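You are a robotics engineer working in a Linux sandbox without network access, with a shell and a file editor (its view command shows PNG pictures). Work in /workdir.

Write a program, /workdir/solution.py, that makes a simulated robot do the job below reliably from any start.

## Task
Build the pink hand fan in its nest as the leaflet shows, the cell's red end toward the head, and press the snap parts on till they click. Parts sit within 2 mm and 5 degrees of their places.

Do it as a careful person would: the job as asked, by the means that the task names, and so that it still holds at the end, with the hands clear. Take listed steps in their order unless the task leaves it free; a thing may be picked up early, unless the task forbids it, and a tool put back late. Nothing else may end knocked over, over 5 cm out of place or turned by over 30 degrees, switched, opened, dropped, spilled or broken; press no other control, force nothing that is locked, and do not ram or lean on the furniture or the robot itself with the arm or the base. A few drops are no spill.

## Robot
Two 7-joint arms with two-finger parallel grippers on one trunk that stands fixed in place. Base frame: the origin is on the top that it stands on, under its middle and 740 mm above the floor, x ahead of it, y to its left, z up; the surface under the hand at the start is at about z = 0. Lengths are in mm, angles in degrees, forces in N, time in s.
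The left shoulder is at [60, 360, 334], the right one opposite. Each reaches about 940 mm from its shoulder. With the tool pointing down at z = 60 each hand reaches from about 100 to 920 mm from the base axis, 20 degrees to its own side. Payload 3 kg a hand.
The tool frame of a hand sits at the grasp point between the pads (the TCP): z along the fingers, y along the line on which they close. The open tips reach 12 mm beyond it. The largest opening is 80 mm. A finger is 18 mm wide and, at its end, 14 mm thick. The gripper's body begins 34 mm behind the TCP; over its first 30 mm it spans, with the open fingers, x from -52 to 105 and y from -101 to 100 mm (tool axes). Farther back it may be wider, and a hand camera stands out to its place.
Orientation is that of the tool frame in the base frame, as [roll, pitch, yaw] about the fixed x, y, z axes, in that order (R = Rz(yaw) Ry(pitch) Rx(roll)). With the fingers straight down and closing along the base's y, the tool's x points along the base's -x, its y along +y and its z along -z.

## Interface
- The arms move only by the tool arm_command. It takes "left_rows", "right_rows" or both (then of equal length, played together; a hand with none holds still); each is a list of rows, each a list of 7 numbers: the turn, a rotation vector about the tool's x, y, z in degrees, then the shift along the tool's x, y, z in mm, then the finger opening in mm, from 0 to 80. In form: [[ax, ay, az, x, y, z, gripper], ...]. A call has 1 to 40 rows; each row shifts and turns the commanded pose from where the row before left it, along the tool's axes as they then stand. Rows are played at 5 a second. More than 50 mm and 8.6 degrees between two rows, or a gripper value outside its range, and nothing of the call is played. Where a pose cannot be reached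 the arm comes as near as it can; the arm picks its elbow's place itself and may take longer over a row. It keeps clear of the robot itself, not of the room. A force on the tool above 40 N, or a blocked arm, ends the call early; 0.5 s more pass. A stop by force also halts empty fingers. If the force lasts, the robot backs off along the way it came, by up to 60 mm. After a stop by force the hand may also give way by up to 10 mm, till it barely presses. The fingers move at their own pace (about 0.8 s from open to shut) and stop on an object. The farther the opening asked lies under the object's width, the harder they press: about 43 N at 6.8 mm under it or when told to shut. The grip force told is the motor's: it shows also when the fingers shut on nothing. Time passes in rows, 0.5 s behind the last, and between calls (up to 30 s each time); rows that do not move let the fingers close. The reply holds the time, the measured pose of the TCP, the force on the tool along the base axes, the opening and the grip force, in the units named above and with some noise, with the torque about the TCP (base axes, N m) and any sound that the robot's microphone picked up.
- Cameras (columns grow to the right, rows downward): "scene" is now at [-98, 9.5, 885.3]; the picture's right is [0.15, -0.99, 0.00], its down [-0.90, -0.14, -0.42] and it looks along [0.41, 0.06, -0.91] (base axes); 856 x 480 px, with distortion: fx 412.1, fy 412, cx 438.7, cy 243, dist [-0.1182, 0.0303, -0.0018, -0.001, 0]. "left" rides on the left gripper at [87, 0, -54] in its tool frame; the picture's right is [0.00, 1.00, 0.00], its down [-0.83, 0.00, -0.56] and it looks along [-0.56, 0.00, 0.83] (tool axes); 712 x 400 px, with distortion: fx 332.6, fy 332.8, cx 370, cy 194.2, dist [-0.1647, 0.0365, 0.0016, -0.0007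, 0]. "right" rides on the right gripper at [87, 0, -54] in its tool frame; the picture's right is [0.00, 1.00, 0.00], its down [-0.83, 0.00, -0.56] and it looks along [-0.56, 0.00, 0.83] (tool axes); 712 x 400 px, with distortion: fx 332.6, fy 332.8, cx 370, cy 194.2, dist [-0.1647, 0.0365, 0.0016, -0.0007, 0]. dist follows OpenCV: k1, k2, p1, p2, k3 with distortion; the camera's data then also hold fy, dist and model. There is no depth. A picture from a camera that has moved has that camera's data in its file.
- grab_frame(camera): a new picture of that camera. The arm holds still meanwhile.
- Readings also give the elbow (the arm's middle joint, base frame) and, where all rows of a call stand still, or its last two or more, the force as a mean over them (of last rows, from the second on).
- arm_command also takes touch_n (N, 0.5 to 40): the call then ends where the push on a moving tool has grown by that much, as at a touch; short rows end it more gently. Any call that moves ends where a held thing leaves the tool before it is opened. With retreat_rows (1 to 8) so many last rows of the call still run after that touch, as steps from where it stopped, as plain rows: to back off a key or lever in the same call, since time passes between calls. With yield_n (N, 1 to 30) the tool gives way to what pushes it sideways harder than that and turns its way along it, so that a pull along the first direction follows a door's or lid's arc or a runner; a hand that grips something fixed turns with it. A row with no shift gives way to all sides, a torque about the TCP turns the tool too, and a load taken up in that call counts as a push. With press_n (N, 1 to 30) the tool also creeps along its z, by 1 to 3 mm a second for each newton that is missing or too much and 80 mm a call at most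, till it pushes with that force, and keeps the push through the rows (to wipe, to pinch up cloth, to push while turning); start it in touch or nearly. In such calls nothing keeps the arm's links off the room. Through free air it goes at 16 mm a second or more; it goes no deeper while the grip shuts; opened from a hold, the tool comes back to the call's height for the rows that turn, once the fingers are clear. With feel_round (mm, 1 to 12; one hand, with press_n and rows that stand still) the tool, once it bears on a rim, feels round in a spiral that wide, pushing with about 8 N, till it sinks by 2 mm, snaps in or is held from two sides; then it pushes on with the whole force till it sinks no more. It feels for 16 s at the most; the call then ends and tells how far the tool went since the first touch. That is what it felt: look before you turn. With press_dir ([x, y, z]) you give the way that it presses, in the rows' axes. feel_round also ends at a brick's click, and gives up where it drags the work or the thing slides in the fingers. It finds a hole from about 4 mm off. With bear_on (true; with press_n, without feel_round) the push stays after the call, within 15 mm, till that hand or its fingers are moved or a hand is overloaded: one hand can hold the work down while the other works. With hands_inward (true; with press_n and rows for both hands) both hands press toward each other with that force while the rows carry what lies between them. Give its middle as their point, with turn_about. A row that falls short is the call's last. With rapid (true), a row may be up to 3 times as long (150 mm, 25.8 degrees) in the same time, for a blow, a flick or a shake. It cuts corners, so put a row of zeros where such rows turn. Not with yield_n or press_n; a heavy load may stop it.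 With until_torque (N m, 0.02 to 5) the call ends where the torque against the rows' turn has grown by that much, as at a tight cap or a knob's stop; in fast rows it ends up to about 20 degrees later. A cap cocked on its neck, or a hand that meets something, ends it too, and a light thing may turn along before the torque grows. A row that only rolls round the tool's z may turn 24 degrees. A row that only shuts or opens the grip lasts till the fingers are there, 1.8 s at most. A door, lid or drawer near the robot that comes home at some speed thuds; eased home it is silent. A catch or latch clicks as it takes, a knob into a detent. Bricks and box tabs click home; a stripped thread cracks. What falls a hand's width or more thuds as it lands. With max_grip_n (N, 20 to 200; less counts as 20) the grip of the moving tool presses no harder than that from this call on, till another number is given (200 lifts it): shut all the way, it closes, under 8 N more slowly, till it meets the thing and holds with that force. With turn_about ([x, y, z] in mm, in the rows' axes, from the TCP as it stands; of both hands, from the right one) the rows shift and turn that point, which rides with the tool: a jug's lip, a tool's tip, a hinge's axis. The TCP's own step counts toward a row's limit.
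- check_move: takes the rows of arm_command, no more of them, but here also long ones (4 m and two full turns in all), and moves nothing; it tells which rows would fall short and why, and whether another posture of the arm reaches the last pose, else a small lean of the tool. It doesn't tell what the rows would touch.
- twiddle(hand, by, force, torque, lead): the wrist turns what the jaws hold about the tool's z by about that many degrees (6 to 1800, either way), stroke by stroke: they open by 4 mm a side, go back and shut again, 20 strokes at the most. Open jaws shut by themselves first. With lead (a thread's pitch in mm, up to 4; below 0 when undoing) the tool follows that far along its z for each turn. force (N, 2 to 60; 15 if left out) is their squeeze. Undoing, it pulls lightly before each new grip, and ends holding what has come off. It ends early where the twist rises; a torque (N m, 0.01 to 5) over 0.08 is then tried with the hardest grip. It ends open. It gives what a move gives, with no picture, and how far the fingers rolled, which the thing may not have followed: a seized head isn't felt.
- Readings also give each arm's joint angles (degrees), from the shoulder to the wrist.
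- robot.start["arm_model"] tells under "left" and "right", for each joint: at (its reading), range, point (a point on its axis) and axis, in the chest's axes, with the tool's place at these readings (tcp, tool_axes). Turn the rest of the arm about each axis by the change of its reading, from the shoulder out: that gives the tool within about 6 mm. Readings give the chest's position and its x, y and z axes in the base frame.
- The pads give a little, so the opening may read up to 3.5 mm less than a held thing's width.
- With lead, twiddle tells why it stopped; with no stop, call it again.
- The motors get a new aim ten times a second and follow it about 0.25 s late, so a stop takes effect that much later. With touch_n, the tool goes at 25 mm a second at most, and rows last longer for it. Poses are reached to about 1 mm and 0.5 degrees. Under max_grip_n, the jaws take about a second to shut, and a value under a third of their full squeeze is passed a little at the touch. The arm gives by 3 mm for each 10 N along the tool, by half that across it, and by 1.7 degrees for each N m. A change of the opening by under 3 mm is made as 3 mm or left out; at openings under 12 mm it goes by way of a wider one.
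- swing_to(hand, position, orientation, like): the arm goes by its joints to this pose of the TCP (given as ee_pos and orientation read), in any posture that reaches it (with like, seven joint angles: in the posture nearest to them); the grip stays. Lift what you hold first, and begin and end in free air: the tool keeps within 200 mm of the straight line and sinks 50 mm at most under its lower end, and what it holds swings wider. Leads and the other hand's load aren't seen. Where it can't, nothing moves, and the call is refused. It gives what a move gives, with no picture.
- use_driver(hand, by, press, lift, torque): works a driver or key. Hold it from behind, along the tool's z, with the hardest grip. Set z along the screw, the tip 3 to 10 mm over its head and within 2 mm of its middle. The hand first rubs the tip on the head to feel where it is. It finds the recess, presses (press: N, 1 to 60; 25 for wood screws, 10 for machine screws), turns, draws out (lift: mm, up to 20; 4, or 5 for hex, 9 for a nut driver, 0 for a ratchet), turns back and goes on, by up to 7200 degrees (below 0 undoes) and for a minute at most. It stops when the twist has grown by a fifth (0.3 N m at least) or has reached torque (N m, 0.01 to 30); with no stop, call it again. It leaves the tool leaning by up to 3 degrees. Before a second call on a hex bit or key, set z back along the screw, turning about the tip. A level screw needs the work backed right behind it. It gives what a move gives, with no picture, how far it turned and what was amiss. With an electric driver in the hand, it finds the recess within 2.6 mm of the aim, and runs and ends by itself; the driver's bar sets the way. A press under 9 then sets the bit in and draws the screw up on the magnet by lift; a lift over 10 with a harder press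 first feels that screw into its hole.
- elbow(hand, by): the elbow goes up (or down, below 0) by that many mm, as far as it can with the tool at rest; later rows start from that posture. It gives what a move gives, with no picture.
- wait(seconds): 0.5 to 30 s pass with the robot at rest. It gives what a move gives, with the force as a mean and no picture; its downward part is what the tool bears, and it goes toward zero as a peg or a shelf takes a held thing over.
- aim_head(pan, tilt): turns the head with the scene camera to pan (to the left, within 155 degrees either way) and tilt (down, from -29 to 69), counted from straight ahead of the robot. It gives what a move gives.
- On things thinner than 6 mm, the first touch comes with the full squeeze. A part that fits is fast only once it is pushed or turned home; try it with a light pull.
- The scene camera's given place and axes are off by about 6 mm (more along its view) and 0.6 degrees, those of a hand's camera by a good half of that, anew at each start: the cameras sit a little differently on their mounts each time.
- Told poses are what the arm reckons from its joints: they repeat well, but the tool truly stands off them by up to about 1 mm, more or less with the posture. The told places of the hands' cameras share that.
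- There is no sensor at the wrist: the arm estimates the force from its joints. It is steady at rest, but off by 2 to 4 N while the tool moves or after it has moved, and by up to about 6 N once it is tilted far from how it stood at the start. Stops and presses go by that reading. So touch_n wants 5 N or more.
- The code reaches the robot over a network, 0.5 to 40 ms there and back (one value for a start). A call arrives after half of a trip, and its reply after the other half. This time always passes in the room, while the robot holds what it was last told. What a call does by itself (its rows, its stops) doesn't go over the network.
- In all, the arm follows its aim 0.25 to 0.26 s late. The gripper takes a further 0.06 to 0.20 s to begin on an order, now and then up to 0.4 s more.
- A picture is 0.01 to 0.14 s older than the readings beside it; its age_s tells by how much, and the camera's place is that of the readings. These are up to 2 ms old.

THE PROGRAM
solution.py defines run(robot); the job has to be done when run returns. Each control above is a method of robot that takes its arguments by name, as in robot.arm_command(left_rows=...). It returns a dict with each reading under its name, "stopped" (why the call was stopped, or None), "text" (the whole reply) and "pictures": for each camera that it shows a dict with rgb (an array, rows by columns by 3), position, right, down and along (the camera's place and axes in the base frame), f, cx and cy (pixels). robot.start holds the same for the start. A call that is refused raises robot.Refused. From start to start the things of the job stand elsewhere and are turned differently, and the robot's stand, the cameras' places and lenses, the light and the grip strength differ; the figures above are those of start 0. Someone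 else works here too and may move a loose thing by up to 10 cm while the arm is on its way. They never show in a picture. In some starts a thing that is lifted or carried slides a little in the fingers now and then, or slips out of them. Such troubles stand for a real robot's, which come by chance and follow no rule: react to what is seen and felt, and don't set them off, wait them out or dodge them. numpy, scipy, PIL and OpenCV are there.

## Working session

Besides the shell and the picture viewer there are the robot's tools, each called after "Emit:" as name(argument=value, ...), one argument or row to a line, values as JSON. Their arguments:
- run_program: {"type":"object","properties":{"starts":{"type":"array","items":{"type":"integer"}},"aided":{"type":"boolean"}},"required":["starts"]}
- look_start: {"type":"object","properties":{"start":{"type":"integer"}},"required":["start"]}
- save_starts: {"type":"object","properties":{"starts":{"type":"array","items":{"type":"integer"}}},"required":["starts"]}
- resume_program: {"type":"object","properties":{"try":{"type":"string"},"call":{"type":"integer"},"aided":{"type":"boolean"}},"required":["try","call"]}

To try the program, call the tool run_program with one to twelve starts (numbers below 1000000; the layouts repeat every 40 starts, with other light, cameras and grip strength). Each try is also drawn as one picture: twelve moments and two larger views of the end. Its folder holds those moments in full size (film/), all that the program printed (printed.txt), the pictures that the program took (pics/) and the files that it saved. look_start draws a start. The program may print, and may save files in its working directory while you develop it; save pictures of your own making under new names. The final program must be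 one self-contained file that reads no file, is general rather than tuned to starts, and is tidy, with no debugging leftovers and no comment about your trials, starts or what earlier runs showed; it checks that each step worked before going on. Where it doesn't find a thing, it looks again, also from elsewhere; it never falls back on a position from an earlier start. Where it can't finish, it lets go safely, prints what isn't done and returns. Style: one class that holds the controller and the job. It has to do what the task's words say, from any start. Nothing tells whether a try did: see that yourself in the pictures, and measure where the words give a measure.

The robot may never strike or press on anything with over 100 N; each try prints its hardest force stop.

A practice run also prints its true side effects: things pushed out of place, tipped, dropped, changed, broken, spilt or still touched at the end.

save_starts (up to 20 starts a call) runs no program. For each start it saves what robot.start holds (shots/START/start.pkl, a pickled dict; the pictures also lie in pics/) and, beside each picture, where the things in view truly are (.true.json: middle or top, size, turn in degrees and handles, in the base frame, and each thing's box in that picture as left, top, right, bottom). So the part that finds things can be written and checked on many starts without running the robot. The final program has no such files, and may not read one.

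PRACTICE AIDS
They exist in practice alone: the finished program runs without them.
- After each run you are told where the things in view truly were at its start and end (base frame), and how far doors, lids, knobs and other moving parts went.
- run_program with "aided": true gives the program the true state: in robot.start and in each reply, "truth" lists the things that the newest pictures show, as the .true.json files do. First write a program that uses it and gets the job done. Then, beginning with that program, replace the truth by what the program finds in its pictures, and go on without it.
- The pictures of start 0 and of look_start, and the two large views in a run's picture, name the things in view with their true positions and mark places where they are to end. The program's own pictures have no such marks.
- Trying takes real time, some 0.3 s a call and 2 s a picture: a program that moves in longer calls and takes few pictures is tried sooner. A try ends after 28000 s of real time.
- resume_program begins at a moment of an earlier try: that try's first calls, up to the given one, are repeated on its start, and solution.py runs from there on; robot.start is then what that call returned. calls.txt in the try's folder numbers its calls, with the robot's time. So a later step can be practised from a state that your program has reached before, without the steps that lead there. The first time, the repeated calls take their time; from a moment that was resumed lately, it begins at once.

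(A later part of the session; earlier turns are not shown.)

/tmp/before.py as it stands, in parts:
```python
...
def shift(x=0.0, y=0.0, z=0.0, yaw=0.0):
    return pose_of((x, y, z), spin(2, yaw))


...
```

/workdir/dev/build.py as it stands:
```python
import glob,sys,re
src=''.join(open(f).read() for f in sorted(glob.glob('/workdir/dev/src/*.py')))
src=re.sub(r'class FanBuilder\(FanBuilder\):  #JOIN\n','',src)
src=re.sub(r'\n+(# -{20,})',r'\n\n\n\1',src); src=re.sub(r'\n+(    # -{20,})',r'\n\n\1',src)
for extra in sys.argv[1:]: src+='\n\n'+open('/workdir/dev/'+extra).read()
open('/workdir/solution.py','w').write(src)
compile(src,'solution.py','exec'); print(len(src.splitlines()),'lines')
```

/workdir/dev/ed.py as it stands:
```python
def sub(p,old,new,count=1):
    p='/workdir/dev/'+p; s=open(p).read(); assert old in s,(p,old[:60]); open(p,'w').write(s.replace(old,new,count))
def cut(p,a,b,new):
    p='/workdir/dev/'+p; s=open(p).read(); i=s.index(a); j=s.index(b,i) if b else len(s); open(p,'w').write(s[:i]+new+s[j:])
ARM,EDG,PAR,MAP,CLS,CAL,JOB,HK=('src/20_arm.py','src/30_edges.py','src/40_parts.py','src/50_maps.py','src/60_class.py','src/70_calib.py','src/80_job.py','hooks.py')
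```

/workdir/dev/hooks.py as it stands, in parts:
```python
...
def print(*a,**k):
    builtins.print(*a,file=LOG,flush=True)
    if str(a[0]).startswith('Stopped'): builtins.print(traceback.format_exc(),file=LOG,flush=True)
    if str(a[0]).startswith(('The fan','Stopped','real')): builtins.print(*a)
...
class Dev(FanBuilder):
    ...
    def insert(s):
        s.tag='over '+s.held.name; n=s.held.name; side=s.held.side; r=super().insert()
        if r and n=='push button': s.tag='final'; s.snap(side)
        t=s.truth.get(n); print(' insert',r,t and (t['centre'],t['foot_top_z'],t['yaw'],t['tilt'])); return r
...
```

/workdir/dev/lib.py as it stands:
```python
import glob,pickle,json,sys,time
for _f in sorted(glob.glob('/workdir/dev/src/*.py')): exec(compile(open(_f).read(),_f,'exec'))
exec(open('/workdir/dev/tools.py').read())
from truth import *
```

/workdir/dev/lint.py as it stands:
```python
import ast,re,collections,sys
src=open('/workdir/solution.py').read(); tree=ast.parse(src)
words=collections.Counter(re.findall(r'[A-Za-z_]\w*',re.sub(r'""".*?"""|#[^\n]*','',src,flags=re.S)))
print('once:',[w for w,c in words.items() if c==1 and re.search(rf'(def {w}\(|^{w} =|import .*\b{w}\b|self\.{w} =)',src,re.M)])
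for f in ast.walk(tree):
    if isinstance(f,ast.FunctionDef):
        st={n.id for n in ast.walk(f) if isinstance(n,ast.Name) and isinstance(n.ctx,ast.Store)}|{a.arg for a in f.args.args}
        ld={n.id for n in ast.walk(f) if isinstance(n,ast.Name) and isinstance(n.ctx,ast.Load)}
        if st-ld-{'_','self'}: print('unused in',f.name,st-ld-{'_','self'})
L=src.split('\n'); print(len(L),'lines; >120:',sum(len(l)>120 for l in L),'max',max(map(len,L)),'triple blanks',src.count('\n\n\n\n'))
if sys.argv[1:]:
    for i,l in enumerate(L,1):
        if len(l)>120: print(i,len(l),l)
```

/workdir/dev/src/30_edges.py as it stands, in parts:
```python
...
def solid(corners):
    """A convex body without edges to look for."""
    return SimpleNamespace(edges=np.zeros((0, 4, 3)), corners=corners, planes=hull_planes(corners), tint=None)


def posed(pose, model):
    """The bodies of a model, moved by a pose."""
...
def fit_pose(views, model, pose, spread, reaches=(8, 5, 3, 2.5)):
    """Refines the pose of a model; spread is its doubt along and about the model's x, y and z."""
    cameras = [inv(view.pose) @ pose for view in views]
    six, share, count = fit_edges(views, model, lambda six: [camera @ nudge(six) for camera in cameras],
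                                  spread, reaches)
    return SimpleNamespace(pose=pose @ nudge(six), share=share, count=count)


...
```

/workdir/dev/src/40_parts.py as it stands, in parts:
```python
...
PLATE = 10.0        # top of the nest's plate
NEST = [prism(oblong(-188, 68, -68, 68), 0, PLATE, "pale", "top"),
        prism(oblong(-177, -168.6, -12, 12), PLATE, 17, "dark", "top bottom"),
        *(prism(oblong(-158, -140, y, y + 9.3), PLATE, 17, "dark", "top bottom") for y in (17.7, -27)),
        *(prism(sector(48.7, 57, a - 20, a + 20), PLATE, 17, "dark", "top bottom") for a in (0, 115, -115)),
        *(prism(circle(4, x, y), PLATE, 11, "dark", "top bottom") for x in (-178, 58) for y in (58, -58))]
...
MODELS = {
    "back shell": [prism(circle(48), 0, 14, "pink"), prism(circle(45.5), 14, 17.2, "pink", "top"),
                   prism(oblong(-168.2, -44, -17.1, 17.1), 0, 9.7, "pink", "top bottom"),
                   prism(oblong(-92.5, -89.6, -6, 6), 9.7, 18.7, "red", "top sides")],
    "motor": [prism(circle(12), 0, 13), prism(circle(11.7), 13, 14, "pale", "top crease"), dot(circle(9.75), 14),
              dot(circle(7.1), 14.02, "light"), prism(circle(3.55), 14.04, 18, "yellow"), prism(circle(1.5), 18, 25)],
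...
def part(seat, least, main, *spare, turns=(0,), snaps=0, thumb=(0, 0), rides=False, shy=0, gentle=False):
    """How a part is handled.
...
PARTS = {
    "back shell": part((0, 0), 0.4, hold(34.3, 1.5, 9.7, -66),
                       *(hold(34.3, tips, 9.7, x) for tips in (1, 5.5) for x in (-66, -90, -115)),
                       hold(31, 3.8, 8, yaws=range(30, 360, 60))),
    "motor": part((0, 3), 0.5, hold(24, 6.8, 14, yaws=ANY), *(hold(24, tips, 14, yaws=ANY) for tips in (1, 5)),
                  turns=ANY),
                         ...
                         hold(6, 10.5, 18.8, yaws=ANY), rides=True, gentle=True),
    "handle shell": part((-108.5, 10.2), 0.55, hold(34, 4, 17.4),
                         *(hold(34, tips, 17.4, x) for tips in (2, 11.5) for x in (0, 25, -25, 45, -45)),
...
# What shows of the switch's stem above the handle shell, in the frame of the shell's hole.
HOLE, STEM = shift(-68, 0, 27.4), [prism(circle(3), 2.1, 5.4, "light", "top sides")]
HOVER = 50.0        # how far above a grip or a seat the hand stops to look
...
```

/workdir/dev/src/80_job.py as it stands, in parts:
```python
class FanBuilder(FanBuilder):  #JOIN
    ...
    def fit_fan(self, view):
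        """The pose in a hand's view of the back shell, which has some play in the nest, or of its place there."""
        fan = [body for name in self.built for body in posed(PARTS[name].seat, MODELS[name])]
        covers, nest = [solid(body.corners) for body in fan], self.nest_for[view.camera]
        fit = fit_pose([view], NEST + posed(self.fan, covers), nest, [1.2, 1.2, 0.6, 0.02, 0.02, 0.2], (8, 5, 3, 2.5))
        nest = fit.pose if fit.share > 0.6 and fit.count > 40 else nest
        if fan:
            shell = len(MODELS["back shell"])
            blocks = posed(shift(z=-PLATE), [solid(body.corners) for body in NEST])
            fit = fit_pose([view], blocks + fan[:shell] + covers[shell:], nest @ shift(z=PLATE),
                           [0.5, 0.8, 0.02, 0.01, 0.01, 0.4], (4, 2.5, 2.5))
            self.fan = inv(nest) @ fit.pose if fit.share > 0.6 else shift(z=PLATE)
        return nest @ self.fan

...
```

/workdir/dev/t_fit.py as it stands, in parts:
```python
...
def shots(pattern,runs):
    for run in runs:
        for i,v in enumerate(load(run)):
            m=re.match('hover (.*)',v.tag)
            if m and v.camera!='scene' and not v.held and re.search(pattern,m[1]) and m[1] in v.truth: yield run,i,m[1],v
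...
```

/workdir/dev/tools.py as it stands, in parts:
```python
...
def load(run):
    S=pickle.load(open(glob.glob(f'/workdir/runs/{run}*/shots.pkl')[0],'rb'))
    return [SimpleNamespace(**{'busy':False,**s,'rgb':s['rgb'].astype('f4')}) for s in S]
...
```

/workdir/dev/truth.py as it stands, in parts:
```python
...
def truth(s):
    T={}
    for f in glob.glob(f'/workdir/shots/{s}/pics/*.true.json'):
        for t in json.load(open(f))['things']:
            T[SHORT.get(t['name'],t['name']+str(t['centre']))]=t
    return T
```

```bash
cd /workdir/dev; cat > /tmp/e.py <<'E'
from ed import *
sub(JOB,'''        """The pose in a hand's view of the back shell, which has some play in the nest, or of its place there."""
''','''        """The pose in a hand's view of the back shell, which has some play in the nest, or of its place there.

        Where little of the shell shows, its lengthwise place is taken over from the view before.
        """
''')
sub(JOB,'''            self.fan = inv(nest) @ fit.pose if fit.share > 0.6 else shift(z=PLATE)
''','''            lengthwise = self.fan[0, 3]
            self.fan = inv(nest) @ fit.pose if fit.share > 0.6 else shift(z=PLATE)
            if fit.count < 20:
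                self.fan[0, 3] = lengthwise
''')
sub(PAR,'part((-108.5, 10.2)','part((-108.7, 10.2)')
sub(PAR,'HOLE, STEM = shift(-68, 0, 27.4)','HOLE, STEM = shift(-68.15, 0, 27.4)')
E
./ee; cat >> hooks.py <<'E'
class Dev(Dev):
    last=None
    def note(s,r):
        super().note(r)
        if 'switch board' in s.built and 'switch board' in s.truth:
            f=lambda t:' '.join('%.0f'%v for v in [*t['centre'][:2],t['foot_top_z'][0],t['yaw'],t['tilt']])
            now=f(s.truth['switch board']),f(s.truth['back shell'])
            if now!=s.last: print('  BOARD',getattr(s,'n',0),'pressing' if getattr(s,'pressing',0) else '',s.held and s.held.name,r.get('heard') or '','B',now[0],'S',now[1])
            s.last=now
E
grep -n "self.built" src/60_class.py | head -3; cat > /tmp/g6.py <<'E'
import sys; sys.path.insert(0,'/workdir/dev')
from lib import *
import collections
C=collections.defaultdict(list)
for path in sorted(glob.glob('/workdir/runs/074_start*'))[:8]:
  for d in pickle.load(open(path+'/shots.pkl','rb')):
    if not d['tag'].startswith('over') or not d['built'] or not d['held']: continue
    v=SimpleNamespace(**d); v.rgb=v.rgb.astype('f4'); h=d['held']
    v.covers=list(v.covers)+posed(inv(d['mount'])@h['pose'],MODELS[h['name']])
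    fan=[body for name in d['built'] for body in posed(PARTS[name].seat,MODELS[name])]
    covers,nest=[solid(b.corners) for b in fan],d['nest_for'][v.camera]
    n=len(MODELS['back shell']); blocks=posed(shift(z=-PLATE),[solid(b.corners) for b in NEST])
    A=fit_pose([v],blocks+fan[:n]+covers[n:],nest@shift(z=PLATE),[0.5,0.8,0.02,0.01,0.01,0.4],(4,2.5,2.5))
    C[d['tag']].append('%d/%.1f'%(A.count,A.share))
for k,v in C.items(): print(k,*v)
E
python /tmp/g6.py; python build.py hooks.py
```

```text
28:        self.built = []             # names of the parts that sit in the fan
101:        return NEST + [body for name in self.built for body in posed(self.fan @ PARTS[name].seat, models[name])]
over motor 110/0.9 97/0.8 109/0.9 94/0.8 108/0.9 107/0.9 111/0.9 96/0.9
over clamp ring 119/0.9 112/1.0 114/0.9 101/0.9 116/0.9 112/0.9 113/0.9 100/0.9
over rotor 97/0.9 76/0.9 82/1.0 72/0.8 117/0.9 99/0.9 74/0.8 70/0.8
over front guard 46/0.8 50/0.9 53/1.0 55/0.9 48/0.8 54/0.9 57/1.0 45/0.8
over badge 34/1.0 32/1.0 31/1.0 30/0.9 29/0.9 34/1.0 32/1.0 30/1.0
over cell 30/1.0 27/0.9 29/1.0 25/0.9 29/1.0 28/0.9 24/1.0 28/1.0
over switch board 59/0.9 63/0.9 65/0.9 65/1.0 61/0.9 66/1.0 67/1.0 62/0.9
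over handle shell 3/0.5 10/1.0 10/1.0 10/1.0 9/0.9 10/1.0 8/0.8 8/1.0
over push button 20/1.0 18/0.9 16/0.8 16/0.8 14/0.7 16/0.8 17/0.9 19/1.0 16/0.8
2029 lines
```

```bash
cd /workdir/dev; sed -i 's/if fit.count < 20:/if fit.count < 13:/' src/80_job.py; python build.py hooks.py
cp /tmp/g2.py t_shove.py
```

```text
2029 lines
```

Emit:
run_program(
  starts=[334,335,336,337,338,339,340,341,342,343,344,345],
  aided=true,
)

```text
start 334: the program ran to its end; ended at 552 s after 445 calls; force stops 1, the hardest at 40 N; side effects: none; picture: runs/083_start334/film.png
truly, at the start (base frame, mm): fan back shell middle [373.0, 150.0, 10.0], turned -90.0 degrees; small fan motor middle [164.0, -224.0, 13.0], turned -13.0 degrees; switch board middle [392.0, -140.0, 20.0], turned 140.0 degrees; motor clamp ring middle [389.0, -142.0, 5.0], turned -117.0 degrees; six-bladed rotor middle [540.0, -281.0, 7.0], turned -175.0 degrees; front guard middle [447.0, 413.0, 16.0], turned -136.0 degrees; guard badge middle [307.0, -354.0, 5.0], turned 10.0 degrees; rechargeable cell middle [304.0, -91.0, 12.0], turned -13.0 degrees; handle shell middle [175.0, 218.0, 9.0], turned -121.0 degrees; push button middle [130.0, -93.0, 5.0], turned -148.0 degrees; hand fan leaflet middle [609.0, 53.0, 133.0], turned -87.0 degrees; unfinished fan middle [381.0, -463.0, 34.0], turned -93.0 degrees; unfinished fan middle [466.0, -548.0, 34.0], turned -87.0 degrees; unfinished fan middle [466.0, -628.0, 34.0], turned -92.0 degrees; unfinished fan middle [291.0, -549.0, 34.0], turned -85.0 degrees; unfinished fan middle [291.0, -622.0, 34.0], turned -94.0 degrees
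truly, at the end (base frame, mm): fan back shell middle [353.0, 30.0, 20.0], turned -90.0 degrees; motor clamp ring middle [413.0, 29.0, 24.0], turned -137.0 degrees; six-bladed rotor middle [413.0, 29.0, 37.0], turned -149.0 degrees; front guard middle [413.0, 29.0, 40.0], turned -137.0 degrees; guard badge middle [413.0, 29.0, 53.0], turned 30.0 degrees; handle shell middle [304.0, 30.0, 29.0], turned -90.0 degrees; push button middle [345.0, 30.0, 43.0], turned -68.0 degrees
The fan is built.
real 584 cpu 62

start 335: the program ran to its end; ended at 519 s after 424 calls; force stops 0; side effects: none; picture: runs/083_start335/film.png
truly, at the start (base frame, mm): fan back shell middle [354.0, 202.0, 10.0], turned -72.0 degrees; small fan motor middle [177.0, -11.0, 13.0], turned -102.0 degrees; switch board middle [474.0, -227.0, 10.0], turned 118.0 degrees; motor clamp ring middle [498.0, -296.0, 5.0], turned 95.0 degrees; six-bladed rotor middle [127.0, -233.0, 7.0], turned 5.0 degrees; front guard middle [590.0, 398.0, 16.0], turned -133.0 degrees; guard badge middle [359.0, -223.0, 5.0], turned -113.0 degrees; rechargeable cell middle [410.0, 44.0, 19.0], turned 96.0 degrees; handle shell middle [375.0, 362.0, 9.0], turned -180.0 degrees; push button middle [452.0, -114.0, 5.0], turned -137.0 degrees; hand fan leaflet middle [607.0, 40.0, 133.0], turned -86.0 degrees; unfinished fan middle [381.0, -463.0, 34.0], turned -93.0 degrees; cell rest middle [288.0, -135.0, 9.0], turned -90.0 degrees; unfinished fan middle [466.0, -547.0, 34.0], turned -87.0 degrees; unfinished fan middle [291.0, -549.0, 34.0], turned -85.0 degrees
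truly, at the end (base frame, mm): fan back shell middle [354.0, 29.0, 20.0], turned -90.0 degrees; switch board middle [342.0, 29.0, 34.0], turned -90.0 degrees; six-bladed rotor middle [414.0, 29.0, 37.0], turned 150.0 degrees; front guard middle [414.0, 29.0, 40.0], turned -173.0 degrees; guard badge middle [414.0, 29.0, 53.0], turned -93.0 degrees; rechargeable cell middle [288.0, 29.0, 24.0], turned -90.0 degrees; handle shell middle [305.0, 29.0, 29.0], turned -90.0 degrees; push button middle [346.0, 29.0, 43.0], turned -116.0 degrees
The fan is built.
real 570 cpu 63

start 336: the program ran to its end; ended at 509 s after 422 calls; force stops 0; side effects: none; picture: runs/083_start336/film.png
truly, at the start (base frame, mm): fan back shell middle [362.0, 55.0, 10.0], turned -96.0 degrees; small fan motor middle [311.0, -335.0, 13.0], turned -90.0 degrees; switch board middle [200.0, -8.0, 10.0], turned 129.0 degrees; motor clamp ring middle [92.0, -185.0, 5.0], turned -179.0 degrees; six-bladed rotor middle [361.0, -415.0, 7.0], turned -96.0 degrees; front guard middle [432.0, 252.0, 16.0], turned -131.0 degrees; guard badge middle [487.0, -323.0, 5.0], turned -94.0 degrees; rechargeable cell middle [423.0, -217.0, 9.0], turned -126.0 degrees; handle shell middle [188.0, 200.0, 9.0], turned -168.0 degrees; push button middle [180.0, -89.0, 5.0], turned -146.0 degrees; hand fan leaflet middle [627.0, -70.0, 133.0], turned -90.0 degrees; unfinished fan middle [381.0, -563.0, 34.0], turned -93.0 degrees; unfinished fan middle [466.0, -647.0, 34.0], turned -87.0 degrees; unfinished fan middle [291.0, -649.0, 34.0], turned -85.0 degrees; cell rest middle [288.0, -235.0, 9.0], turned -90.0 degrees; unfinished fan middle [466.0, -728.0, 34.0], turned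 -92.0 degrees
truly, at the end (base frame, mm): fan back shell middle [353.0, -70.0, 20.0], turned -90.0 degrees; motor clamp ring middle [413.0, -71.0, 24.0], turned -53.0 degrees; six-bladed rotor middle [413.0, -71.0, 37.0], turned 150.0 degrees; front guard middle [413.0, -71.0, 40.0], turned -171.0 degrees; guard badge middle [413.0, -71.0, 53.0], turned -94.0 degrees; handle shell middle [304.0, -70.0, 29.0], turned -90.0 degrees; push button middle [345.0, -71.0, 43.0], turned -66.0 degrees
The fan is built.
real 557 cpu 60

start 337: the program ran to its end; ended at 670 s after 522 calls; force stops 0; side effects: none; picture: runs/083_start337/film.png
truly, at the start (base frame, mm): fan back shell middle [227.0, 223.0, 10.0], turned -76.0 degrees; small fan motor middle [59.0, -153.0, 13.0], turned -37.0 degrees; switch board middle [165.0, 26.0, 16.0], turned 167.0 degrees; motor clamp ring middle [379.0, -70.0, 5.0], turned -111.0 degrees; six-bladed rotor middle [322.0, -209.0, 7.0], turned -51.0 degrees; front guard middle [487.0, 422.0, 16.0], turned 112.0 degrees; guard badge middle [56.0, -237.0, 5.0], turned -179.0 degrees; rechargeable cell middle [312.0, 78.0, 19.0], turned -74.0 degrees; handle shell middle [307.0, 403.0, 9.0], turned -171.0 degrees; push button middle [408.0, -338.0, 5.0], turned 129.0 degrees; hand fan leaflet middle [557.0, 77.0, 133.0], turned -88.0 degrees
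truly, at the end (base frame, mm): fan back shell middle [304.0, 80.0, 20.0], turned -90.0 degrees; switch board middle [291.0, 80.0, 34.0], turned -90.0 degrees; six-bladed rotor middle [363.0, 81.0, 37.0], turned -29.0 degrees; front guard middle [364.0, 81.0, 40.0], turned 53.0 degrees; guard badge middle [364.0, 81.0, 53.0], turned -95.0 degrees; handle shell middle [255.0, 80.0, 29.0], turned -90.0 degrees; push button middle [295.0, 80.0, 43.0], turned -135.0 degrees
The fan is built.
real 680 cpu 87

start 338: the program ran to its end; ended at 577 s after 448 calls; force stops 0; side effects: none; picture: runs/083_start338/film.png
truly, at the start (base frame, mm): fan back shell middle [513.0, 301.0, 10.0], turned 26.0 degrees; small fan motor middle [415.0, -170.0, 13.0], turned -100.0 degrees; switch board middle [310.0, -355.0, 10.0], turned -134.0 degrees; six-bladed rotor middle [499.0, -386.0, 7.0], turned 152.0 degrees; front guard middle [315.0, 312.0, 16.0], turned -98.0 degrees; guard badge middle [424.0, -279.0, 5.0], turned 8.0 degrees; rechargeable cell middle [322.0, -446.0, 9.0], turned -16.0 degrees; handle shell middle [155.0, -123.0, 9.0], turned -170.0 degrees; push button middle [410.0, -392.0, 5.0], turned 124.0 degrees; hand fan leaflet middle [627.0, -70.0, 133.0], turned -90.0 degrees; unfinished fan middle [381.0, -563.0, 34.0], turned -93.0 degrees; unfinished fan middle [466.0, -648.0, 34.0], turned -87.0 degrees; unfinished fan middle [466.0, -728.0, 34.0], turned -92.0 degrees; unfinished fan middle [291.0, -649.0, 34.0], turned -85.0 degrees; unfinished fan middle [291.0, -722.0, 34.0], turned -94.0 degrees
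truly, at the end (base frame, mm): fan back shell middle [353.0, -71.0, 20.0], turned -90.0 degrees; switch board middle [341.0, -71.0, 34.0], turned -89.0 degrees; motor clamp ring middle [413.0, -71.0, 24.0], turned -21.0 degrees; six-bladed rotor middle [413.0, -71.0, 37.0], turned -148.0 degrees; front guard middle [413.0, -71.0, 40.0], turned -138.0 degrees; guard badge middle [413.0, -71.0, 53.0], turned 28.0 degrees; handle shell middle [305.0, -71.0, 29.0], turned -90.0 degrees; push button middle [345.0, -71.0, 43.0], turned 124.0 degrees
The fan is built.
real 650 cpu 89

start 339: the program ran to its end; ended at 548 s after 445 calls; force stops 0; side effects: none; picture: runs/083_start339/film.png
truly, at the start (base frame, mm): fan back shell middle [356.0, 191.0, 10.0], turned -90.0 degrees; small fan motor middle [196.0, 54.0, 13.0], turned 171.0 degrees; switch board middle [387.0, -139.0, 13.0], turned -71.0 degrees; motor clamp ring middle [244.0, -352.0, 5.0], turned 130.0 degrees; six-bladed rotor middle [433.0, -346.0, 7.0], turned 17.0 degrees; front guard middle [604.0, 365.0, 16.0], turned -96.0 degrees; guard badge middle [227.0, -164.0, 5.0], turned -111.0 degrees; rechargeable cell middle [262.0, -21.0, 19.0], turned -140.0 degrees; handle shell middle [420.0, 353.0, 9.0], turned 22.0 degrees; push button middle [466.0, -183.0, 5.0], turned 17.0 degrees; hand fan leaflet middle [598.0, -32.0, 133.0], turned -89.0 degrees; cell rest middle [327.0, -116.0, 9.0], turned -91.0 degrees; unfinished fan middle [381.0, -463.0, 34.0], turned -93.0 degrees; unfinished fan middle [466.0, -548.0, 34.0], turned -87.0 degrees
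truly, at the end (base frame, mm): fan back shell middle [353.0, 29.0, 20.0], turned -90.0 degrees; motor clamp ring middle [413.0, 29.0, 24.0], turned -90.0 degrees; six-bladed rotor middle [413.0, 30.0, 37.0], turned 33.0 degrees; front guard middle [413.0, 29.0, 40.0], turned -96.0 degrees; guard badge middle [413.0, 29.0, 53.0], turned -71.0 degrees; handle shell middle [304.0, 29.0, 29.0], turned -90.0 degrees; push button middle [345.0, 29.0, 43.0], turned 8.0 degrees
The fan is built.
real 587 cpu 68

start 340: the program ran to its end; ended at 635 s after 487 calls; force stops 0; side effects: none; picture: runs/083_start340/film.png
truly, at the start (base frame, mm): fan back shell middle [320.0, 152.0, 10.0], turned -94.0 degrees; small fan motor middle [118.0, -174.0, 13.0], turned -112.0 degrees; switch board middle [345.0, -116.0, 10.0], turned 83.0 degrees; motor clamp ring middle [380.0, -180.0, 5.0], turned 97.0 degrees; six-bladed rotor middle [335.0, -390.0, 7.0], turned 110.0 degrees; front guard middle [381.0, 350.0, 16.0], turned -14.0 degrees; guard badge middle [519.0, -299.0, 5.0], turned 118.0 degrees; rechargeable cell middle [385.0, -249.0, 9.0], turned -27.0 degrees; handle shell middle [189.0, 291.0, 9.0], turned 180.0 degrees; push button middle [152.0, -297.0, 5.0], turned -110.0 degrees; hand fan leaflet middle [577.0, -20.0, 133.0], turned -90.0 degrees; unfinished fan middle [331.0, -513.0, 34.0], turned -93.0 degrees; unfinished fan middle [416.0, -598.0, 34.0], turned -87.0 degrees; unfinished fan middle [416.0, -678.0, 34.0], turned -92.0 degrees; unfinished fan middle [241.0, -599.0, 34.0], turned -85.0 degrees
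truly, at the end (base frame, mm): fan back shell middle [303.0, -19.0, 20.0], turned -90.0 degrees; motor clamp ring middle [363.0, -19.0, 24.0], turned 117.0 degrees; six-bladed rotor middle [363.0, -19.0, 37.0], turned 155.0 degrees; front guard middle [363.0, -19.0, 40.0], turned -54.0 degrees; guard badge middle [363.0, -19.0, 53.0], turned 39.0 degrees; handle shell middle [255.0, -19.0, 29.0], turned -90.0 degrees; push button middle [296.0, -20.0, 43.0], turned 78.0 degrees
The fan is built.
real 668 cpu 81

start 341: the program ran to its end; ended at 675 s after 497 calls; force stops 0; side effects: none; picture: runs/083_start341/film.png
truly, at the start (base frame, mm): fan back shell middle [313.0, 530.0, 10.0], turned -92.0 degrees; small fan motor middle [340.0, 49.0, 13.0], turned 12.0 degrees; switch board middle [280.0, 407.0, 17.0], turned 138.0 degrees; motor clamp ring middle [63.0, 83.0, 5.0], turned 58.0 degrees; six-bladed rotor middle [566.0, 45.0, 7.0], turned 160.0 degrees; front guard middle [449.0, 702.0, 16.0], turned -92.0 degrees; guard badge middle [123.0, 170.0, 5.0], turned -30.0 degrees; rechargeable cell middle [137.0, 492.0, 9.0], turned 134.0 degrees; handle shell middle [177.0, 657.0, 9.0], turned 142.0 degrees; push button middle [133.0, 70.0, 5.0], turned -47.0 degrees; hand fan leaflet middle [618.0, 351.0, 133.0], turned -89.0 degrees; cell rest middle [288.0, 165.0, 9.0], turned -90.0 degrees; unfinished fan middle [381.0, -163.0, 34.0], turned -93.0 degrees; unfinished fan middle [466.0, -248.0, 34.0], turned -87.0 degrees
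truly, at the end (base frame, mm): fan back shell middle [353.0, 331.0, 20.0], turned -90.0 degrees; switch board middle [341.0, 331.0, 34.0], turned -89.0 degrees; six-bladed rotor middle [413.0, 331.0, 37.0], turned -149.0 degrees; front guard middle [413.0, 331.0, 40.0], turned -132.0 degrees; guard badge middle [413.0, 331.0, 53.0], turned -110.0 degrees; handle shell middle [304.0, 331.0, 29.0], turned -90.0 degrees; push button middle [345.0, 331.0, 43.0], turned -126.0 degrees
The fan is built.
real 701 cpu 88

start 342: the program ran to its end; ended at 550 s after 438 calls; force stops 0; side effects: none; picture: runs/083_start342/film.png
truly, at the start (base frame, mm): fan back shell middle [379.0, 176.0, 10.0], turned -84.0 degrees; small fan motor middle [194.0, -5.0, 13.0], turned 111.0 degrees; switch board middle [341.0, -333.0, 10.0], turned 46.0 degrees; motor clamp ring middle [156.0, -156.0, 5.0], turned 75.0 degrees; six-bladed rotor middle [474.0, -228.0, 7.0], turned -79.0 degrees; front guard middle [241.0, 363.0, 16.0], turned -143.0 degrees; guard badge middle [298.0, -341.0, 5.0], turned 56.0 degrees; rechargeable cell middle [426.0, -112.0, 9.0], turned 109.0 degrees; handle shell middle [176.0, 179.0, 9.0], turned -7.0 degrees; push button middle [296.0, -64.0, 5.0], turned 166.0 degrees; hand fan leaflet middle [617.0, 68.0, 133.0], turned -89.0 degrees; unfinished fan middle [381.0, -463.0, 34.0], turned -93.0 degrees; unfinished fan middle [466.0, -547.0, 34.0], turned -87.0 degrees; cell rest middle [288.0, -135.0, 9.0], turned -90.0 degrees; unfinished fan middle [291.0, -549.0, 34.0], turned -85.0 degrees; unfinished fan middle [466.0, -628.0, 34.0], turned -92.0 degrees
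truly, at the end (base frame, mm): fan back shell middle [353.0, 31.0, 20.0], turned -90.0 degrees; switch board middle [342.0, 31.0, 34.0], turned -90.0 degrees; six-bladed rotor middle [414.0, 31.0, 37.0], turned -88.0 degrees; front guard middle [413.0, 31.0, 40.0], turned 94.0 degrees; guard badge middle [413.0, 31.0, 53.0], turned 77.0 degrees; rechargeable cell middle [287.0, 30.0, 24.0], turned -90.0 degrees; handle shell middle [305.0, 31.0, 29.0], turned -89.0 degrees; push button middle [346.0, 31.0, 43.0], turned 86.0 degrees
The fan is built.
real 585 cpu 67

start 343: the program ran to its end; ended at 591 s after 451 calls; force stops 0; side effects: none; picture: runs/083_start343/film.png
truly, at the start (base frame, mm): fan back shell middle [343.0, 254.0, 10.0], turned -79.0 degrees; small fan motor middle [414.0, -82.0, 13.0], turned -99.0 degrees; switch board middle [241.0, -218.0, 20.0], turned -56.0 degrees; motor clamp ring middle [445.0, -195.0, 5.0], turned -29.0 degrees; six-bladed rotor middle [583.0, -264.0, 7.0], turned 99.0 degrees; front guard middle [453.0, 451.0, 16.0], turned 21.0 degrees; guard badge middle [245.0, -203.0, 5.0], turned 89.0 degrees; rechargeable cell middle [166.0, -64.0, 9.0], turned 141.0 degrees; handle shell middle [259.0, 397.0, 9.0], turned 0.0 degrees; push button middle [141.0, -145.0, 5.0], turned -125.0 degrees; hand fan leaflet middle [595.0, 46.0, 133.0], turned -91.0 degrees; unfinished fan middle [381.0, -413.0, 34.0], turned -93.0 degrees; cell rest middle [288.0, -85.0, 9.0], turned -90.0 degrees; unfinished fan middle [466.0, -498.0, 34.0], turned -87.0 degrees; unfinished fan middle [291.0, -499.0, 34.0], turned -85.0 degrees; unfinished fan middle [466.0, -578.0, 34.0], turned -92.0 degrees
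truly, at the end (base frame, mm): fan back shell middle [353.0, 80.0, 20.0], turned -90.0 degrees; motor clamp ring middle [413.0, 79.0, 24.0], turned -9.0 degrees; six-bladed rotor middle [413.0, 79.0, 37.0], turned 29.0 degrees; front guard middle [413.0, 79.0, 40.0], turned 0.0 degrees; guard badge middle [413.0, 79.0, 53.0], turned 128.0 degrees; handle shell middle [305.0, 80.0, 29.0], turned -90.0 degrees; push button middle [345.0, 80.0, 43.0], turned -45.0 degrees
The fan is built.
real 630 cpu 86

start 344: the program ran to its end; ended at 588 s after 444 calls; force stops 0; side effects: none; picture: runs/083_start344/film.png
truly, at the start (base frame, mm): fan back shell middle [299.0, 273.0, 10.0], turned -83.0 degrees; small fan motor middle [166.0, -115.0, 13.0], turned 106.0 degrees; switch board middle [308.0, -251.0, 10.0], turned 131.0 degrees; motor clamp ring middle [115.0, 44.0, 5.0], turned -153.0 degrees; six-bladed rotor middle [422.0, -45.0, 7.0], turned 117.0 degrees; front guard middle [491.0, 475.0, 16.0], turned -93.0 degrees; guard badge middle [217.0, -257.0, 5.0], turned -108.0 degrees; rechargeable cell middle [199.0, 80.0, 9.0], turned -178.0 degrees; handle shell middle [300.0, 497.0, 9.0], turned 139.0 degrees; push button middle [426.0, -222.0, 5.0], turned 144.0 degrees; hand fan leaflet middle [623.0, 116.0, 133.0], turned -90.0 degrees; unfinished fan middle [381.0, -363.0, 34.0], turned -93.0 degrees; unfinished fan middle [466.0, -447.0, 34.0], turned -87.0 degrees
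truly, at the end (base frame, mm): fan back shell middle [353.0, 130.0, 20.0], turned -90.0 degrees; switch board middle [341.0, 130.0, 34.0], turned -90.0 degrees; motor clamp ring middle [413.0, 130.0, 24.0], turned 132.0 degrees; six-bladed rotor middle [413.0, 129.0, 37.0], turned 148.0 degrees; front guard middle [413.0, 130.0, 40.0], turned -113.0 degrees; guard badge middle [413.0, 130.0, 53.0], turned -8.0 degrees; handle shell middle [304.0, 130.0, 29.0], turned -90.0 degrees; push button middle [345.0, 130.0, 43.0], turned 123.0 degrees
The fan is built.
real 626 cpu 72

start 345: the program ran to its end; ended at 549 s after 431 calls; force stops 0; side effects: none; picture: runs/083_start345/film.png
truly, at the start (base frame, mm): fan back shell middle [358.0, 191.0, 10.0], turned -86.0 degrees; small fan motor middle [130.0, -263.0, 13.0], turned -141.0 degrees; switch board middle [208.0, 170.0, 10.0], turned -58.0 degrees; motor clamp ring middle [563.0, -244.0, 5.0], turned 42.0 degrees; six-bladed rotor middle [146.0, -56.0, 7.0], turned -12.0 degrees; front guard middle [522.0, 414.0, 16.0], turned -87.0 degrees; guard badge middle [307.0, -348.0, 5.0], turned 127.0 degrees; rechargeable cell middle [327.0, -66.0, 9.0], turned 109.0 degrees; handle shell middle [287.0, 329.0, 9.0], turned -87.0 degrees; push button middle [404.0, -271.0, 5.0], turned -164.0 degrees; hand fan leaflet middle [600.0, 45.0, 133.0], turned -93.0 degrees; cell rest middle [288.0, -135.0, 9.0], turned -90.0 degrees
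truly, at the end (base frame, mm): fan back shell middle [354.0, 29.0, 20.0], turned -90.0 degrees; switch board middle [342.0, 29.0, 34.0], turned -90.0 degrees; six-bladed rotor middle [414.0, 30.0, 37.0], turned 151.0 degrees; front guard middle [414.0, 29.0, 40.0], turned -147.0 degrees; guard badge middle [414.0, 29.0, 53.0], turned 145.0 degrees; rechargeable cell middle [288.0, 29.0, 24.0], turned -91.0 degrees; handle shell middle [305.0, 29.0, 29.0], turned -89.0 degrees; push button middle [346.0, 29.0, 43.0], turned -124.0 degrees
The fan is built.
real 595 cpu 69
```

```bash
cd /workdir; cat > dev/boardlog.sh <<'E'
#!/bin/bash
# boardlog.sh RUN: the board's moves while the cover goes on
for d in /workdir/runs/$1_start*; do
  echo "${d##*start} $(grep -a 'GAUGE' $d/log.txt | awk '{printf "%s%s ",$2,($0~/WEDGED/?"W":"")}') | $(sed -n '/===== handle shell/q;p' $d/log.txt | grep -a BOARD | tail -1 | sed 's/.*B /B /') $(sed -n '/===== handle shell/,/GAUGE/p' $d/log.txt | grep -a BOARD | sed 's/  BOARD [0-9]* */> /; s/handle shell/held/; s/None//; s/ 10 -90 0//;s/ 24 / /' | tr '\n' ' ' | tr -s ' ') slips $(grep -ac SLIP $d/log.txt) $(grep -a ' STOP' $d/log.txt | cut -c1-90 | tr '\n' ' ')"
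done
E
chmod +x dev/boardlog.sh; dev/boardlog.sh 083 | cut -c1-330
```

```text
334 0.2  |  > B 341 30 -89 0 S 353 29 > pressing B 341 30 -89 0 S 353 30 > pressing snap B 341 31 -89 0 S 353 30 > pressing B 341 30 -89 0 S 353 30  slips 0   STOP 144 arm_command stopped in row 10 (left hand): the force on the tool passed its lim 
335 0.2  |  > B 342 30 -90 0 S 353 29 > held B 342 30 -90 0 S 354 29  slips 0 
336 0.3  |  > B 341 -70 -90 0 S 353 -70 > held B 340 -71 -91 0 S 353 -70 > pressing B 340 -70 -91 0 S 353 -70 > pressing snap B 341 -70 -91 0 S 353 -70 > pressing B 341 -71 -91 0 S 353 -70  slips 0 
337 0.6  |  > B 290 80 -90 0 S 303 80 > held B 291 81 -90 0 S 303 81 > pressing B 291 80 -90 0 S 304 80  slips 0 
338 0.5  |  > B 341 -71 -90 0 S 353 -70 > pressing B 341 -70 -90 0 S 353 -70 > pressing B 341 -70 -90 0 S 353 -71 > pressing snap B 341 -71 -90 0 S 353 -71  slips 1 
339 0.2  |  > B 341 29 -89 0 S 353 30 > pressing snap B 341 29 -89 0 S 353 29  slips 0 
340 0.3  |  > B 291 -20 -89 0 S 303 -20 > pressing B 291 -20 -90 0 S 303 -20 > pressing snap B 291 -20 -90 0 S 303 -19 > B 291 -19 -90 0 S 303 -19  slips 0 
341 0.6  |  > B 341 330 -89 0 S 353 330 > held B 341 331 -90 0 S 353 331  slips 1   STOP 315 swing_to stopped (left hand): the held thing left the tool; the commanded pose  
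342 0.7  |  > B 342 30 -90 0 S 354 30 > held B 341 30 -90 0 S 353 30 > pressing B 341 30 -90 0 S 353 31 > pressing B 342 30 -90 0 S 353 31  slips 1   STOP 220 swing_to stopped (right hand): the held thing left the tool; the commanded pose 
343 0.4  |  > B 341 79 -90 0 S 353 79 > B 341 79 -90 0 S 353 80 > pressing B 341 80 -90 0 S 353 80  slips 0 
344 0.3  |  > B 341 130 -90 0 S 353 130  slips 0 
345 0.2  |  > B 341 30 -90 0 S 353 30 > held B 341 30 -90 0 S 353 29 > pressing B 342 30 -90 0 S 353 29 > pressing snap B 342 30 -90 0 S 354 30 > pressing B 342 30 -90 0 S 354 29  slips 0 
```

```bash
cd /workdir; grep -a -B8 -A8 "STOP 144" runs/083_start334/log.txt | cut -c1-220; python dev/t_shove.py 2>/dev/null | tail -7 | head -2; grep -a " STOP\|SLIP" runs/083_start338/log.txt | cut -c1-150
```

```text
 aside motor True [ 238.14 -220.8   -89.98]
 grip motor ('left', 28, 'direct', 39, -90, 0, '', '', '', [73, 33, 0, 114, 0, 33, -17]) 0.6
 fit motor [ 238.04 -220.76    0.  ] 0 tilt 0 0.99 157
 grip motor ('left', 24, 'direct', 39, -80, 0, '', '', '', [73, 33, 0, 114, 0, 33, -7]) 0.7
 gripped [-0.05 -0.05  0.11 -0.  ] ('TRUE', [-0.6, 0.1, 5.6], 0, -26)
 take True 136 22.7 37.4
 slide True [0. 0. 0.] [0.65 0.65 0.65 0.65] ('TRUE', [-0.1, -0.5, 6.3], 0, -26)
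 fan [0.08 0.32 0.09 0.  ] [-0.47  0.01  0.09]
  STOP 144 arm_command stopped in row 10 (left hand): the force on the tool passed its limit at 40 N (the readings are from after the stop); the commanded pose is now the measured one
 lower -0.6 [[-0.1, -0.2, 0.3], [-0.2, 0.2, 0.4], [0.1, 0.0, 2.4]] [-0.5  0.4  1. ] 144
 press False -0.6/1 [0.23 0.13]
 insert True ([413.0, 30.0, 25.0], [13.0, 38.0], 64.0, 0)
===== clamp ring 147 225.6
 grip clamp ring ('left', 16, 'direct', 49, 20, 0, '', '', '', [56, 33, 0, 116, 0, 32, 77]) 0.8
 fit clamp ring [ 388.21 -141.67    0.  ] 0 tilt 0 0.62 74
 fit clamp ring [ 388.21 -141.67    0.  ] 0 tilt 0 0.62 74
 fit clamp ring [ 388.21 -141.67    0.  ] 0 tilt 0 0.62 74
all 228 [  0.42   0.03 -48.75  -0.01   0.09 -12.06   0.04] [0.63 0.55]
>=040 125 [  0.47   0.02 -48.77  -0.03   0.1  -12.02   0.1 ] [0.63 0.51]
 SLIP clamp ring [ 195. -398.    4.] 115 21
```

```bash
cd /workdir; sed -i "s#'/workdir/runs/0\[2-7\]\*_start\*'#'/workdir/runs/'+sys.argv[1]+'_start*'#" dev/t_shove.py; python dev/t_shove.py 083 2>/dev/null | head -3; sed -n 1,40p dev/src/00_head.py; python dev/build.py; python dev/lint.py all | cut -c1-200 | tail -20; diff keep/solution_final_051.py solution.py | cut -c1-140
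```

```text
12 0.0
all 12 [  0.17   0.17 -48.83   0.     0.   -12.     0.  ] [0.55 0.8 ]
>=040 12 [  0.17   0.17 -48.83   0.     0.   -12.     0.  ] [0.55 0.8 ]
"""Builds the pink hand fan in its nest.

The scene camera finds the nest and the parts by their colours, and each hand's camera is calibrated on the nest.
Part by part, in the leaflet's order, a hand then measures the part from close by, takes it, measures it again in
the fingers, lowers it into its seat by feel and, where it snaps, presses until the click is heard. A part that
has been moved, has slipped or lies awkwardly is sought again, set down on a free spot and taken anew.

Lengths are in mm, angles in degrees, forces in N. A pose is a 4 x 4 matrix.
"""
from contextlib import suppress
from itertools import chain, islice, product
from types import SimpleNamespace

import cv2
import numpy as np
from numpy.linalg import inv, norm
from scipy.ndimage import gaussian_filter1d
from scipy.sparse.csgraph import dijkstra
from scipy.spatial import ConvexHull
from scipy.spatial.distance import cdist
from scipy.spatial.transform import Rotation

1917 lines
once: ['__init__', 'run']
1918 lines; >120: 0 max 120 triple blanks 0
475c475
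<     return placed(pose, np.concatenate([body.corners for body in MODELS[name]]).mean(0))
---
>     return placed(pose, MODELS[name][0].corners.mean(0))
595c595,596
<                        *(hold(34.3, tips, 9.7, x) for tips in (1, 5.5) for x in (-66, -90, -115))),
---
>                        *(hold(34.3, tips, 9.7, x) for tips in (1, 5.5) for x in (-66, -90, -115)),
>                        hold(31, 3.8, 8, yaws=range(30, 360, 60))),
609c610
<     "handle shell": part((-108.5, 10.2), 0.55, hold(34, 4, 17.4),
---
>     "handle shell": part((-108.7, 10.2), 0.55, hold(34, 4, 17.4),
618a620,621
> # What shows of the switch's stem above the handle shell, in the frame of the shell's hole.
> HOLE, STEM = shift(-68.15, 0, 27.4), [prism(circle(3), 2.1, 5.4, "light", "top sides")]
1298c1301
<                   for body in posed(self.places[other], SOLIDS[other][:1])]
---
>                   for body in posed(self.places[other], SOLIDS[other][:2])]
1559c1562
<             elif self.held.firm and abs(width - self.held.width + 1) > 4:
---
>             elif self.held.firm and abs(width - self.held.grip.width + 1) > 4:
1574,1575c1577
<         self.held = SimpleNamespace(side=grip.side, name=name, pose=in_hand, width=grip.width, rest=grip.rest,
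<                                     firm=True)
---
>         self.held = SimpleNamespace(side=grip.side, name=name, pose=in_hand, grip=grip, firm=True)
1670,1671c1672,1673
<         stand = self.held.rest @ inv(self.held.pose)
<         lying = self.held.rest if is_toppled(self.held.rest) else np.eye(4)
---
>         rest = self.held.grip.rest
>         stand, lying = rest @ inv(self.held.pose), rest if is_toppled(rest) else np.eye(4)
1692,1694c1694,1699
<         """Stands the held part on a free spot of the mat; False if it is lost on the way."""
<         side, name = self.held.side, self.held.name
<         for posture, goal in islice(self.free_spots(), 12):
---
>         """Stands the held part on a free spot of the mat and tells whether that worked.
> 
>         Where the hand gets to none, the part goes back to where it lay, to be taken in another way.
>         """
>         side, name, grip = self.held.side, self.held.name, self.held.grip
>         for posture, goal in chain(islice(self.free_spots(), 12), [(grip.posture, grip.tool)]):
1700c1705
<                 kept = self.holds()
---
>                 kept, back = self.holds(), goal is grip.tool
1703,1704c1708,1710
<                 self.let_go(side, 14)
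<                 return kept
---
>                 self.let_go(side, 9 if back else 14)
>                 self.barred += [(side, goal)] * back
>                 return kept and not back
1710c1716,1719
<         """The pose in a hand's view of the back shell, which has some play in the nest, or of its place there."""
---
>         """The pose in a hand's view of the back shell, which has some play in the nest, or of its place there.
> 
>         Where little of the shell shows, its lengthwise place is taken over from the view before.
>         """
1719a1729
>             lengthwise = self.fan[0, 3]
1720a1731,1732
>             if fit.count < 13:
>                 self.fan[0, 3] = lengthwise
1785a1798,1829
>     def gauge_stem(self, side, over):
>         """The pose of the handle shell's hole, and how far off its middle the switch's stem stands, seen from above."""
>         hole = self.nest_for[side] @ self.fan @ HOLE
>         self.set_fingers(side, 30)
>         self.glide(side, pose_of(placed(hole, (0, 0, TIP + HOVER + 5)), over), 12)
>         view, shell = self.snap(side), posed(inv(HOLE) @ PARTS["handle shell"].seat, MODELS["handle shell"])
>         hole = fit_pose([view], shell, hole, [1, 1, 0.5, 0.05, 0.05, 0.5], (6, 4, 2.5, 2.5)).pose
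>         stem = fit_pose([view], STEM, hole, [2, 2, 0.02, 0.01, 0.01, 0.01], (8, 6, 4, 2.5, 2.5)).pose
>         return hole, norm((inv(hole) @ stem)[:2, 3])
> 
>     def free_board(self, side):
>         """Levers the switch board up by its stem, if the handle shell's click has made it sink on its pegs.
> 
>         The fingers bear on the shell, pinch the stem and rock over their own edge.
>         """
>         over = self.tool(side)[:3, :3]
>         hole, off = self.gauge_stem(side, over)
>         for angle in (9, 12, -9):
>             if off < 0.9:
>                 return
>             self.set_fingers(side, 16)
>             self.lower(side, pose_of(placed(hole, (0, 0, TIP)), over), 1)
>             self.glide(side, shift(z=-2.4) @ self.tool(side), 1.5)
>             self.set_fingers(side, 0)
>             ahead, across = hole[:3, :2].T @ over
>             rows = [[*(way * angle / 6 * across).tolist(), 0, 0, 0, 0] for way in [1] * 6 + [0] * 3 + [-1] * 6]
>             edge = 9 * np.sign(angle) * ahead + (0, 0, TIP)
>             self.call("arm_command", **{side + "_rows": rows}, turn_about=edge.tolist())
>             hole, off = self.gauge_stem(side, over)
>         if off > 2:
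>             print("The switch board sits askew on its pegs.")
> 
1819c1863
<         """Takes a part and fits it, over again where something goes amiss."""
---
>         """Takes a part and fits it, over again where something goes amiss. Returns the side of the hand that did."""
1834c1878
<                 return
---
>                 return grip.side
1850c1894,1896
<                 self.install(name)
---
>                 side = self.install(name)
>                 if name == "handle shell":
>                     self.free_board(side)
```

```bash
cd /workdir/dev; cat > /tmp/e.py <<'E'
from ed import *
sub(JOB,'''        """Levers the switch board up by its stem, if the handle shell's click has made it sink on its pegs.
''','''        """Levers the switch board back by its stem, if fitting the handle shell has jolted it askew on its pegs.
''')
sub('/workdir/dev/src/00_head.py','''has been moved, has slipped or lies awkwardly is sought again, set down on a free spot and taken anew.
''','''has been moved, has slipped or lies awkwardly is sought again, set down on a free spot and taken anew. Once the
handle shell hides the switch board, the board's place is checked by the stem that shows in the shell's hole.
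''')
E
cat ed.py | head -20; ./ee; cat > x_back.py <<'E'
class Dev(Dev):
    denied=()
    def free_spots(s):
        if s.held.name not in s.denied and len(s.denied)<2:
            s.denied+=(s.held.name,); print(' DENY spots',s.held.name); return iter(())
        return super().free_spots()
E
python build.py hooks.py x_back.py; sed -n 1,10p ../solution.py
```

```text
def sub(p,old,new,count=1):
    p='/workdir/dev/'+p; s=open(p).read(); assert old in s,(p,old[:60]); open(p,'w').write(s.replace(old,new,count))
def cut(p,a,b,new):
    p='/workdir/dev/'+p; s=open(p).read(); i=s.index(a); j=s.index(b,i) if b else len(s); open(p,'w').write(s[:i]+new+s[j:])
ARM,EDG,PAR,MAP,CLS,CAL,JOB,HK=('src/20_arm.py','src/30_edges.py','src/40_parts.py','src/50_maps.py','src/60_class.py','src/70_calib.py','src/80_job.py','hooks.py')
2037 lines
"""Builds the pink hand fan in its nest.

The scene camera finds the nest and the parts by their colours, and each hand's camera is calibrated on the nest.
Part by part, in the leaflet's order, a hand then measures the part from close by, takes it, measures it again in
the fingers, lowers it into its seat by feel and, where it snaps, presses until the click is heard. A part that
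has been moved, has slipped or lies awkwardly is sought again, set down on a free spot and taken anew.

Lengths are in mm, angles in degrees, forces in N. A pose is a 4 x 4 matrix.
"""
from contextlib import suppressTraceback (most recent call last):
  File "<string>", line 1, in <module>
    import sys; sys.path.insert(0,'.'); exec(open('/tmp/e.py').read())
                                        ~~~~^^^^^^^^^^^^^^^^^^^^^^^^^^
  File "<string>", line 5, in <module>
  File "/workdir/dev/ed.py", line 2, in sub
    p='/workdir/dev/'+p; s=open(p).read(); assert old in s,(p,old[:60]); open(p,'w').write(s.replace(old,new,count))
                           ~~~~^^^
FileNotFoundError: [Errno 2] No such file or directory: '/workdir/dev//workdir/dev/src/00_head.py'
```

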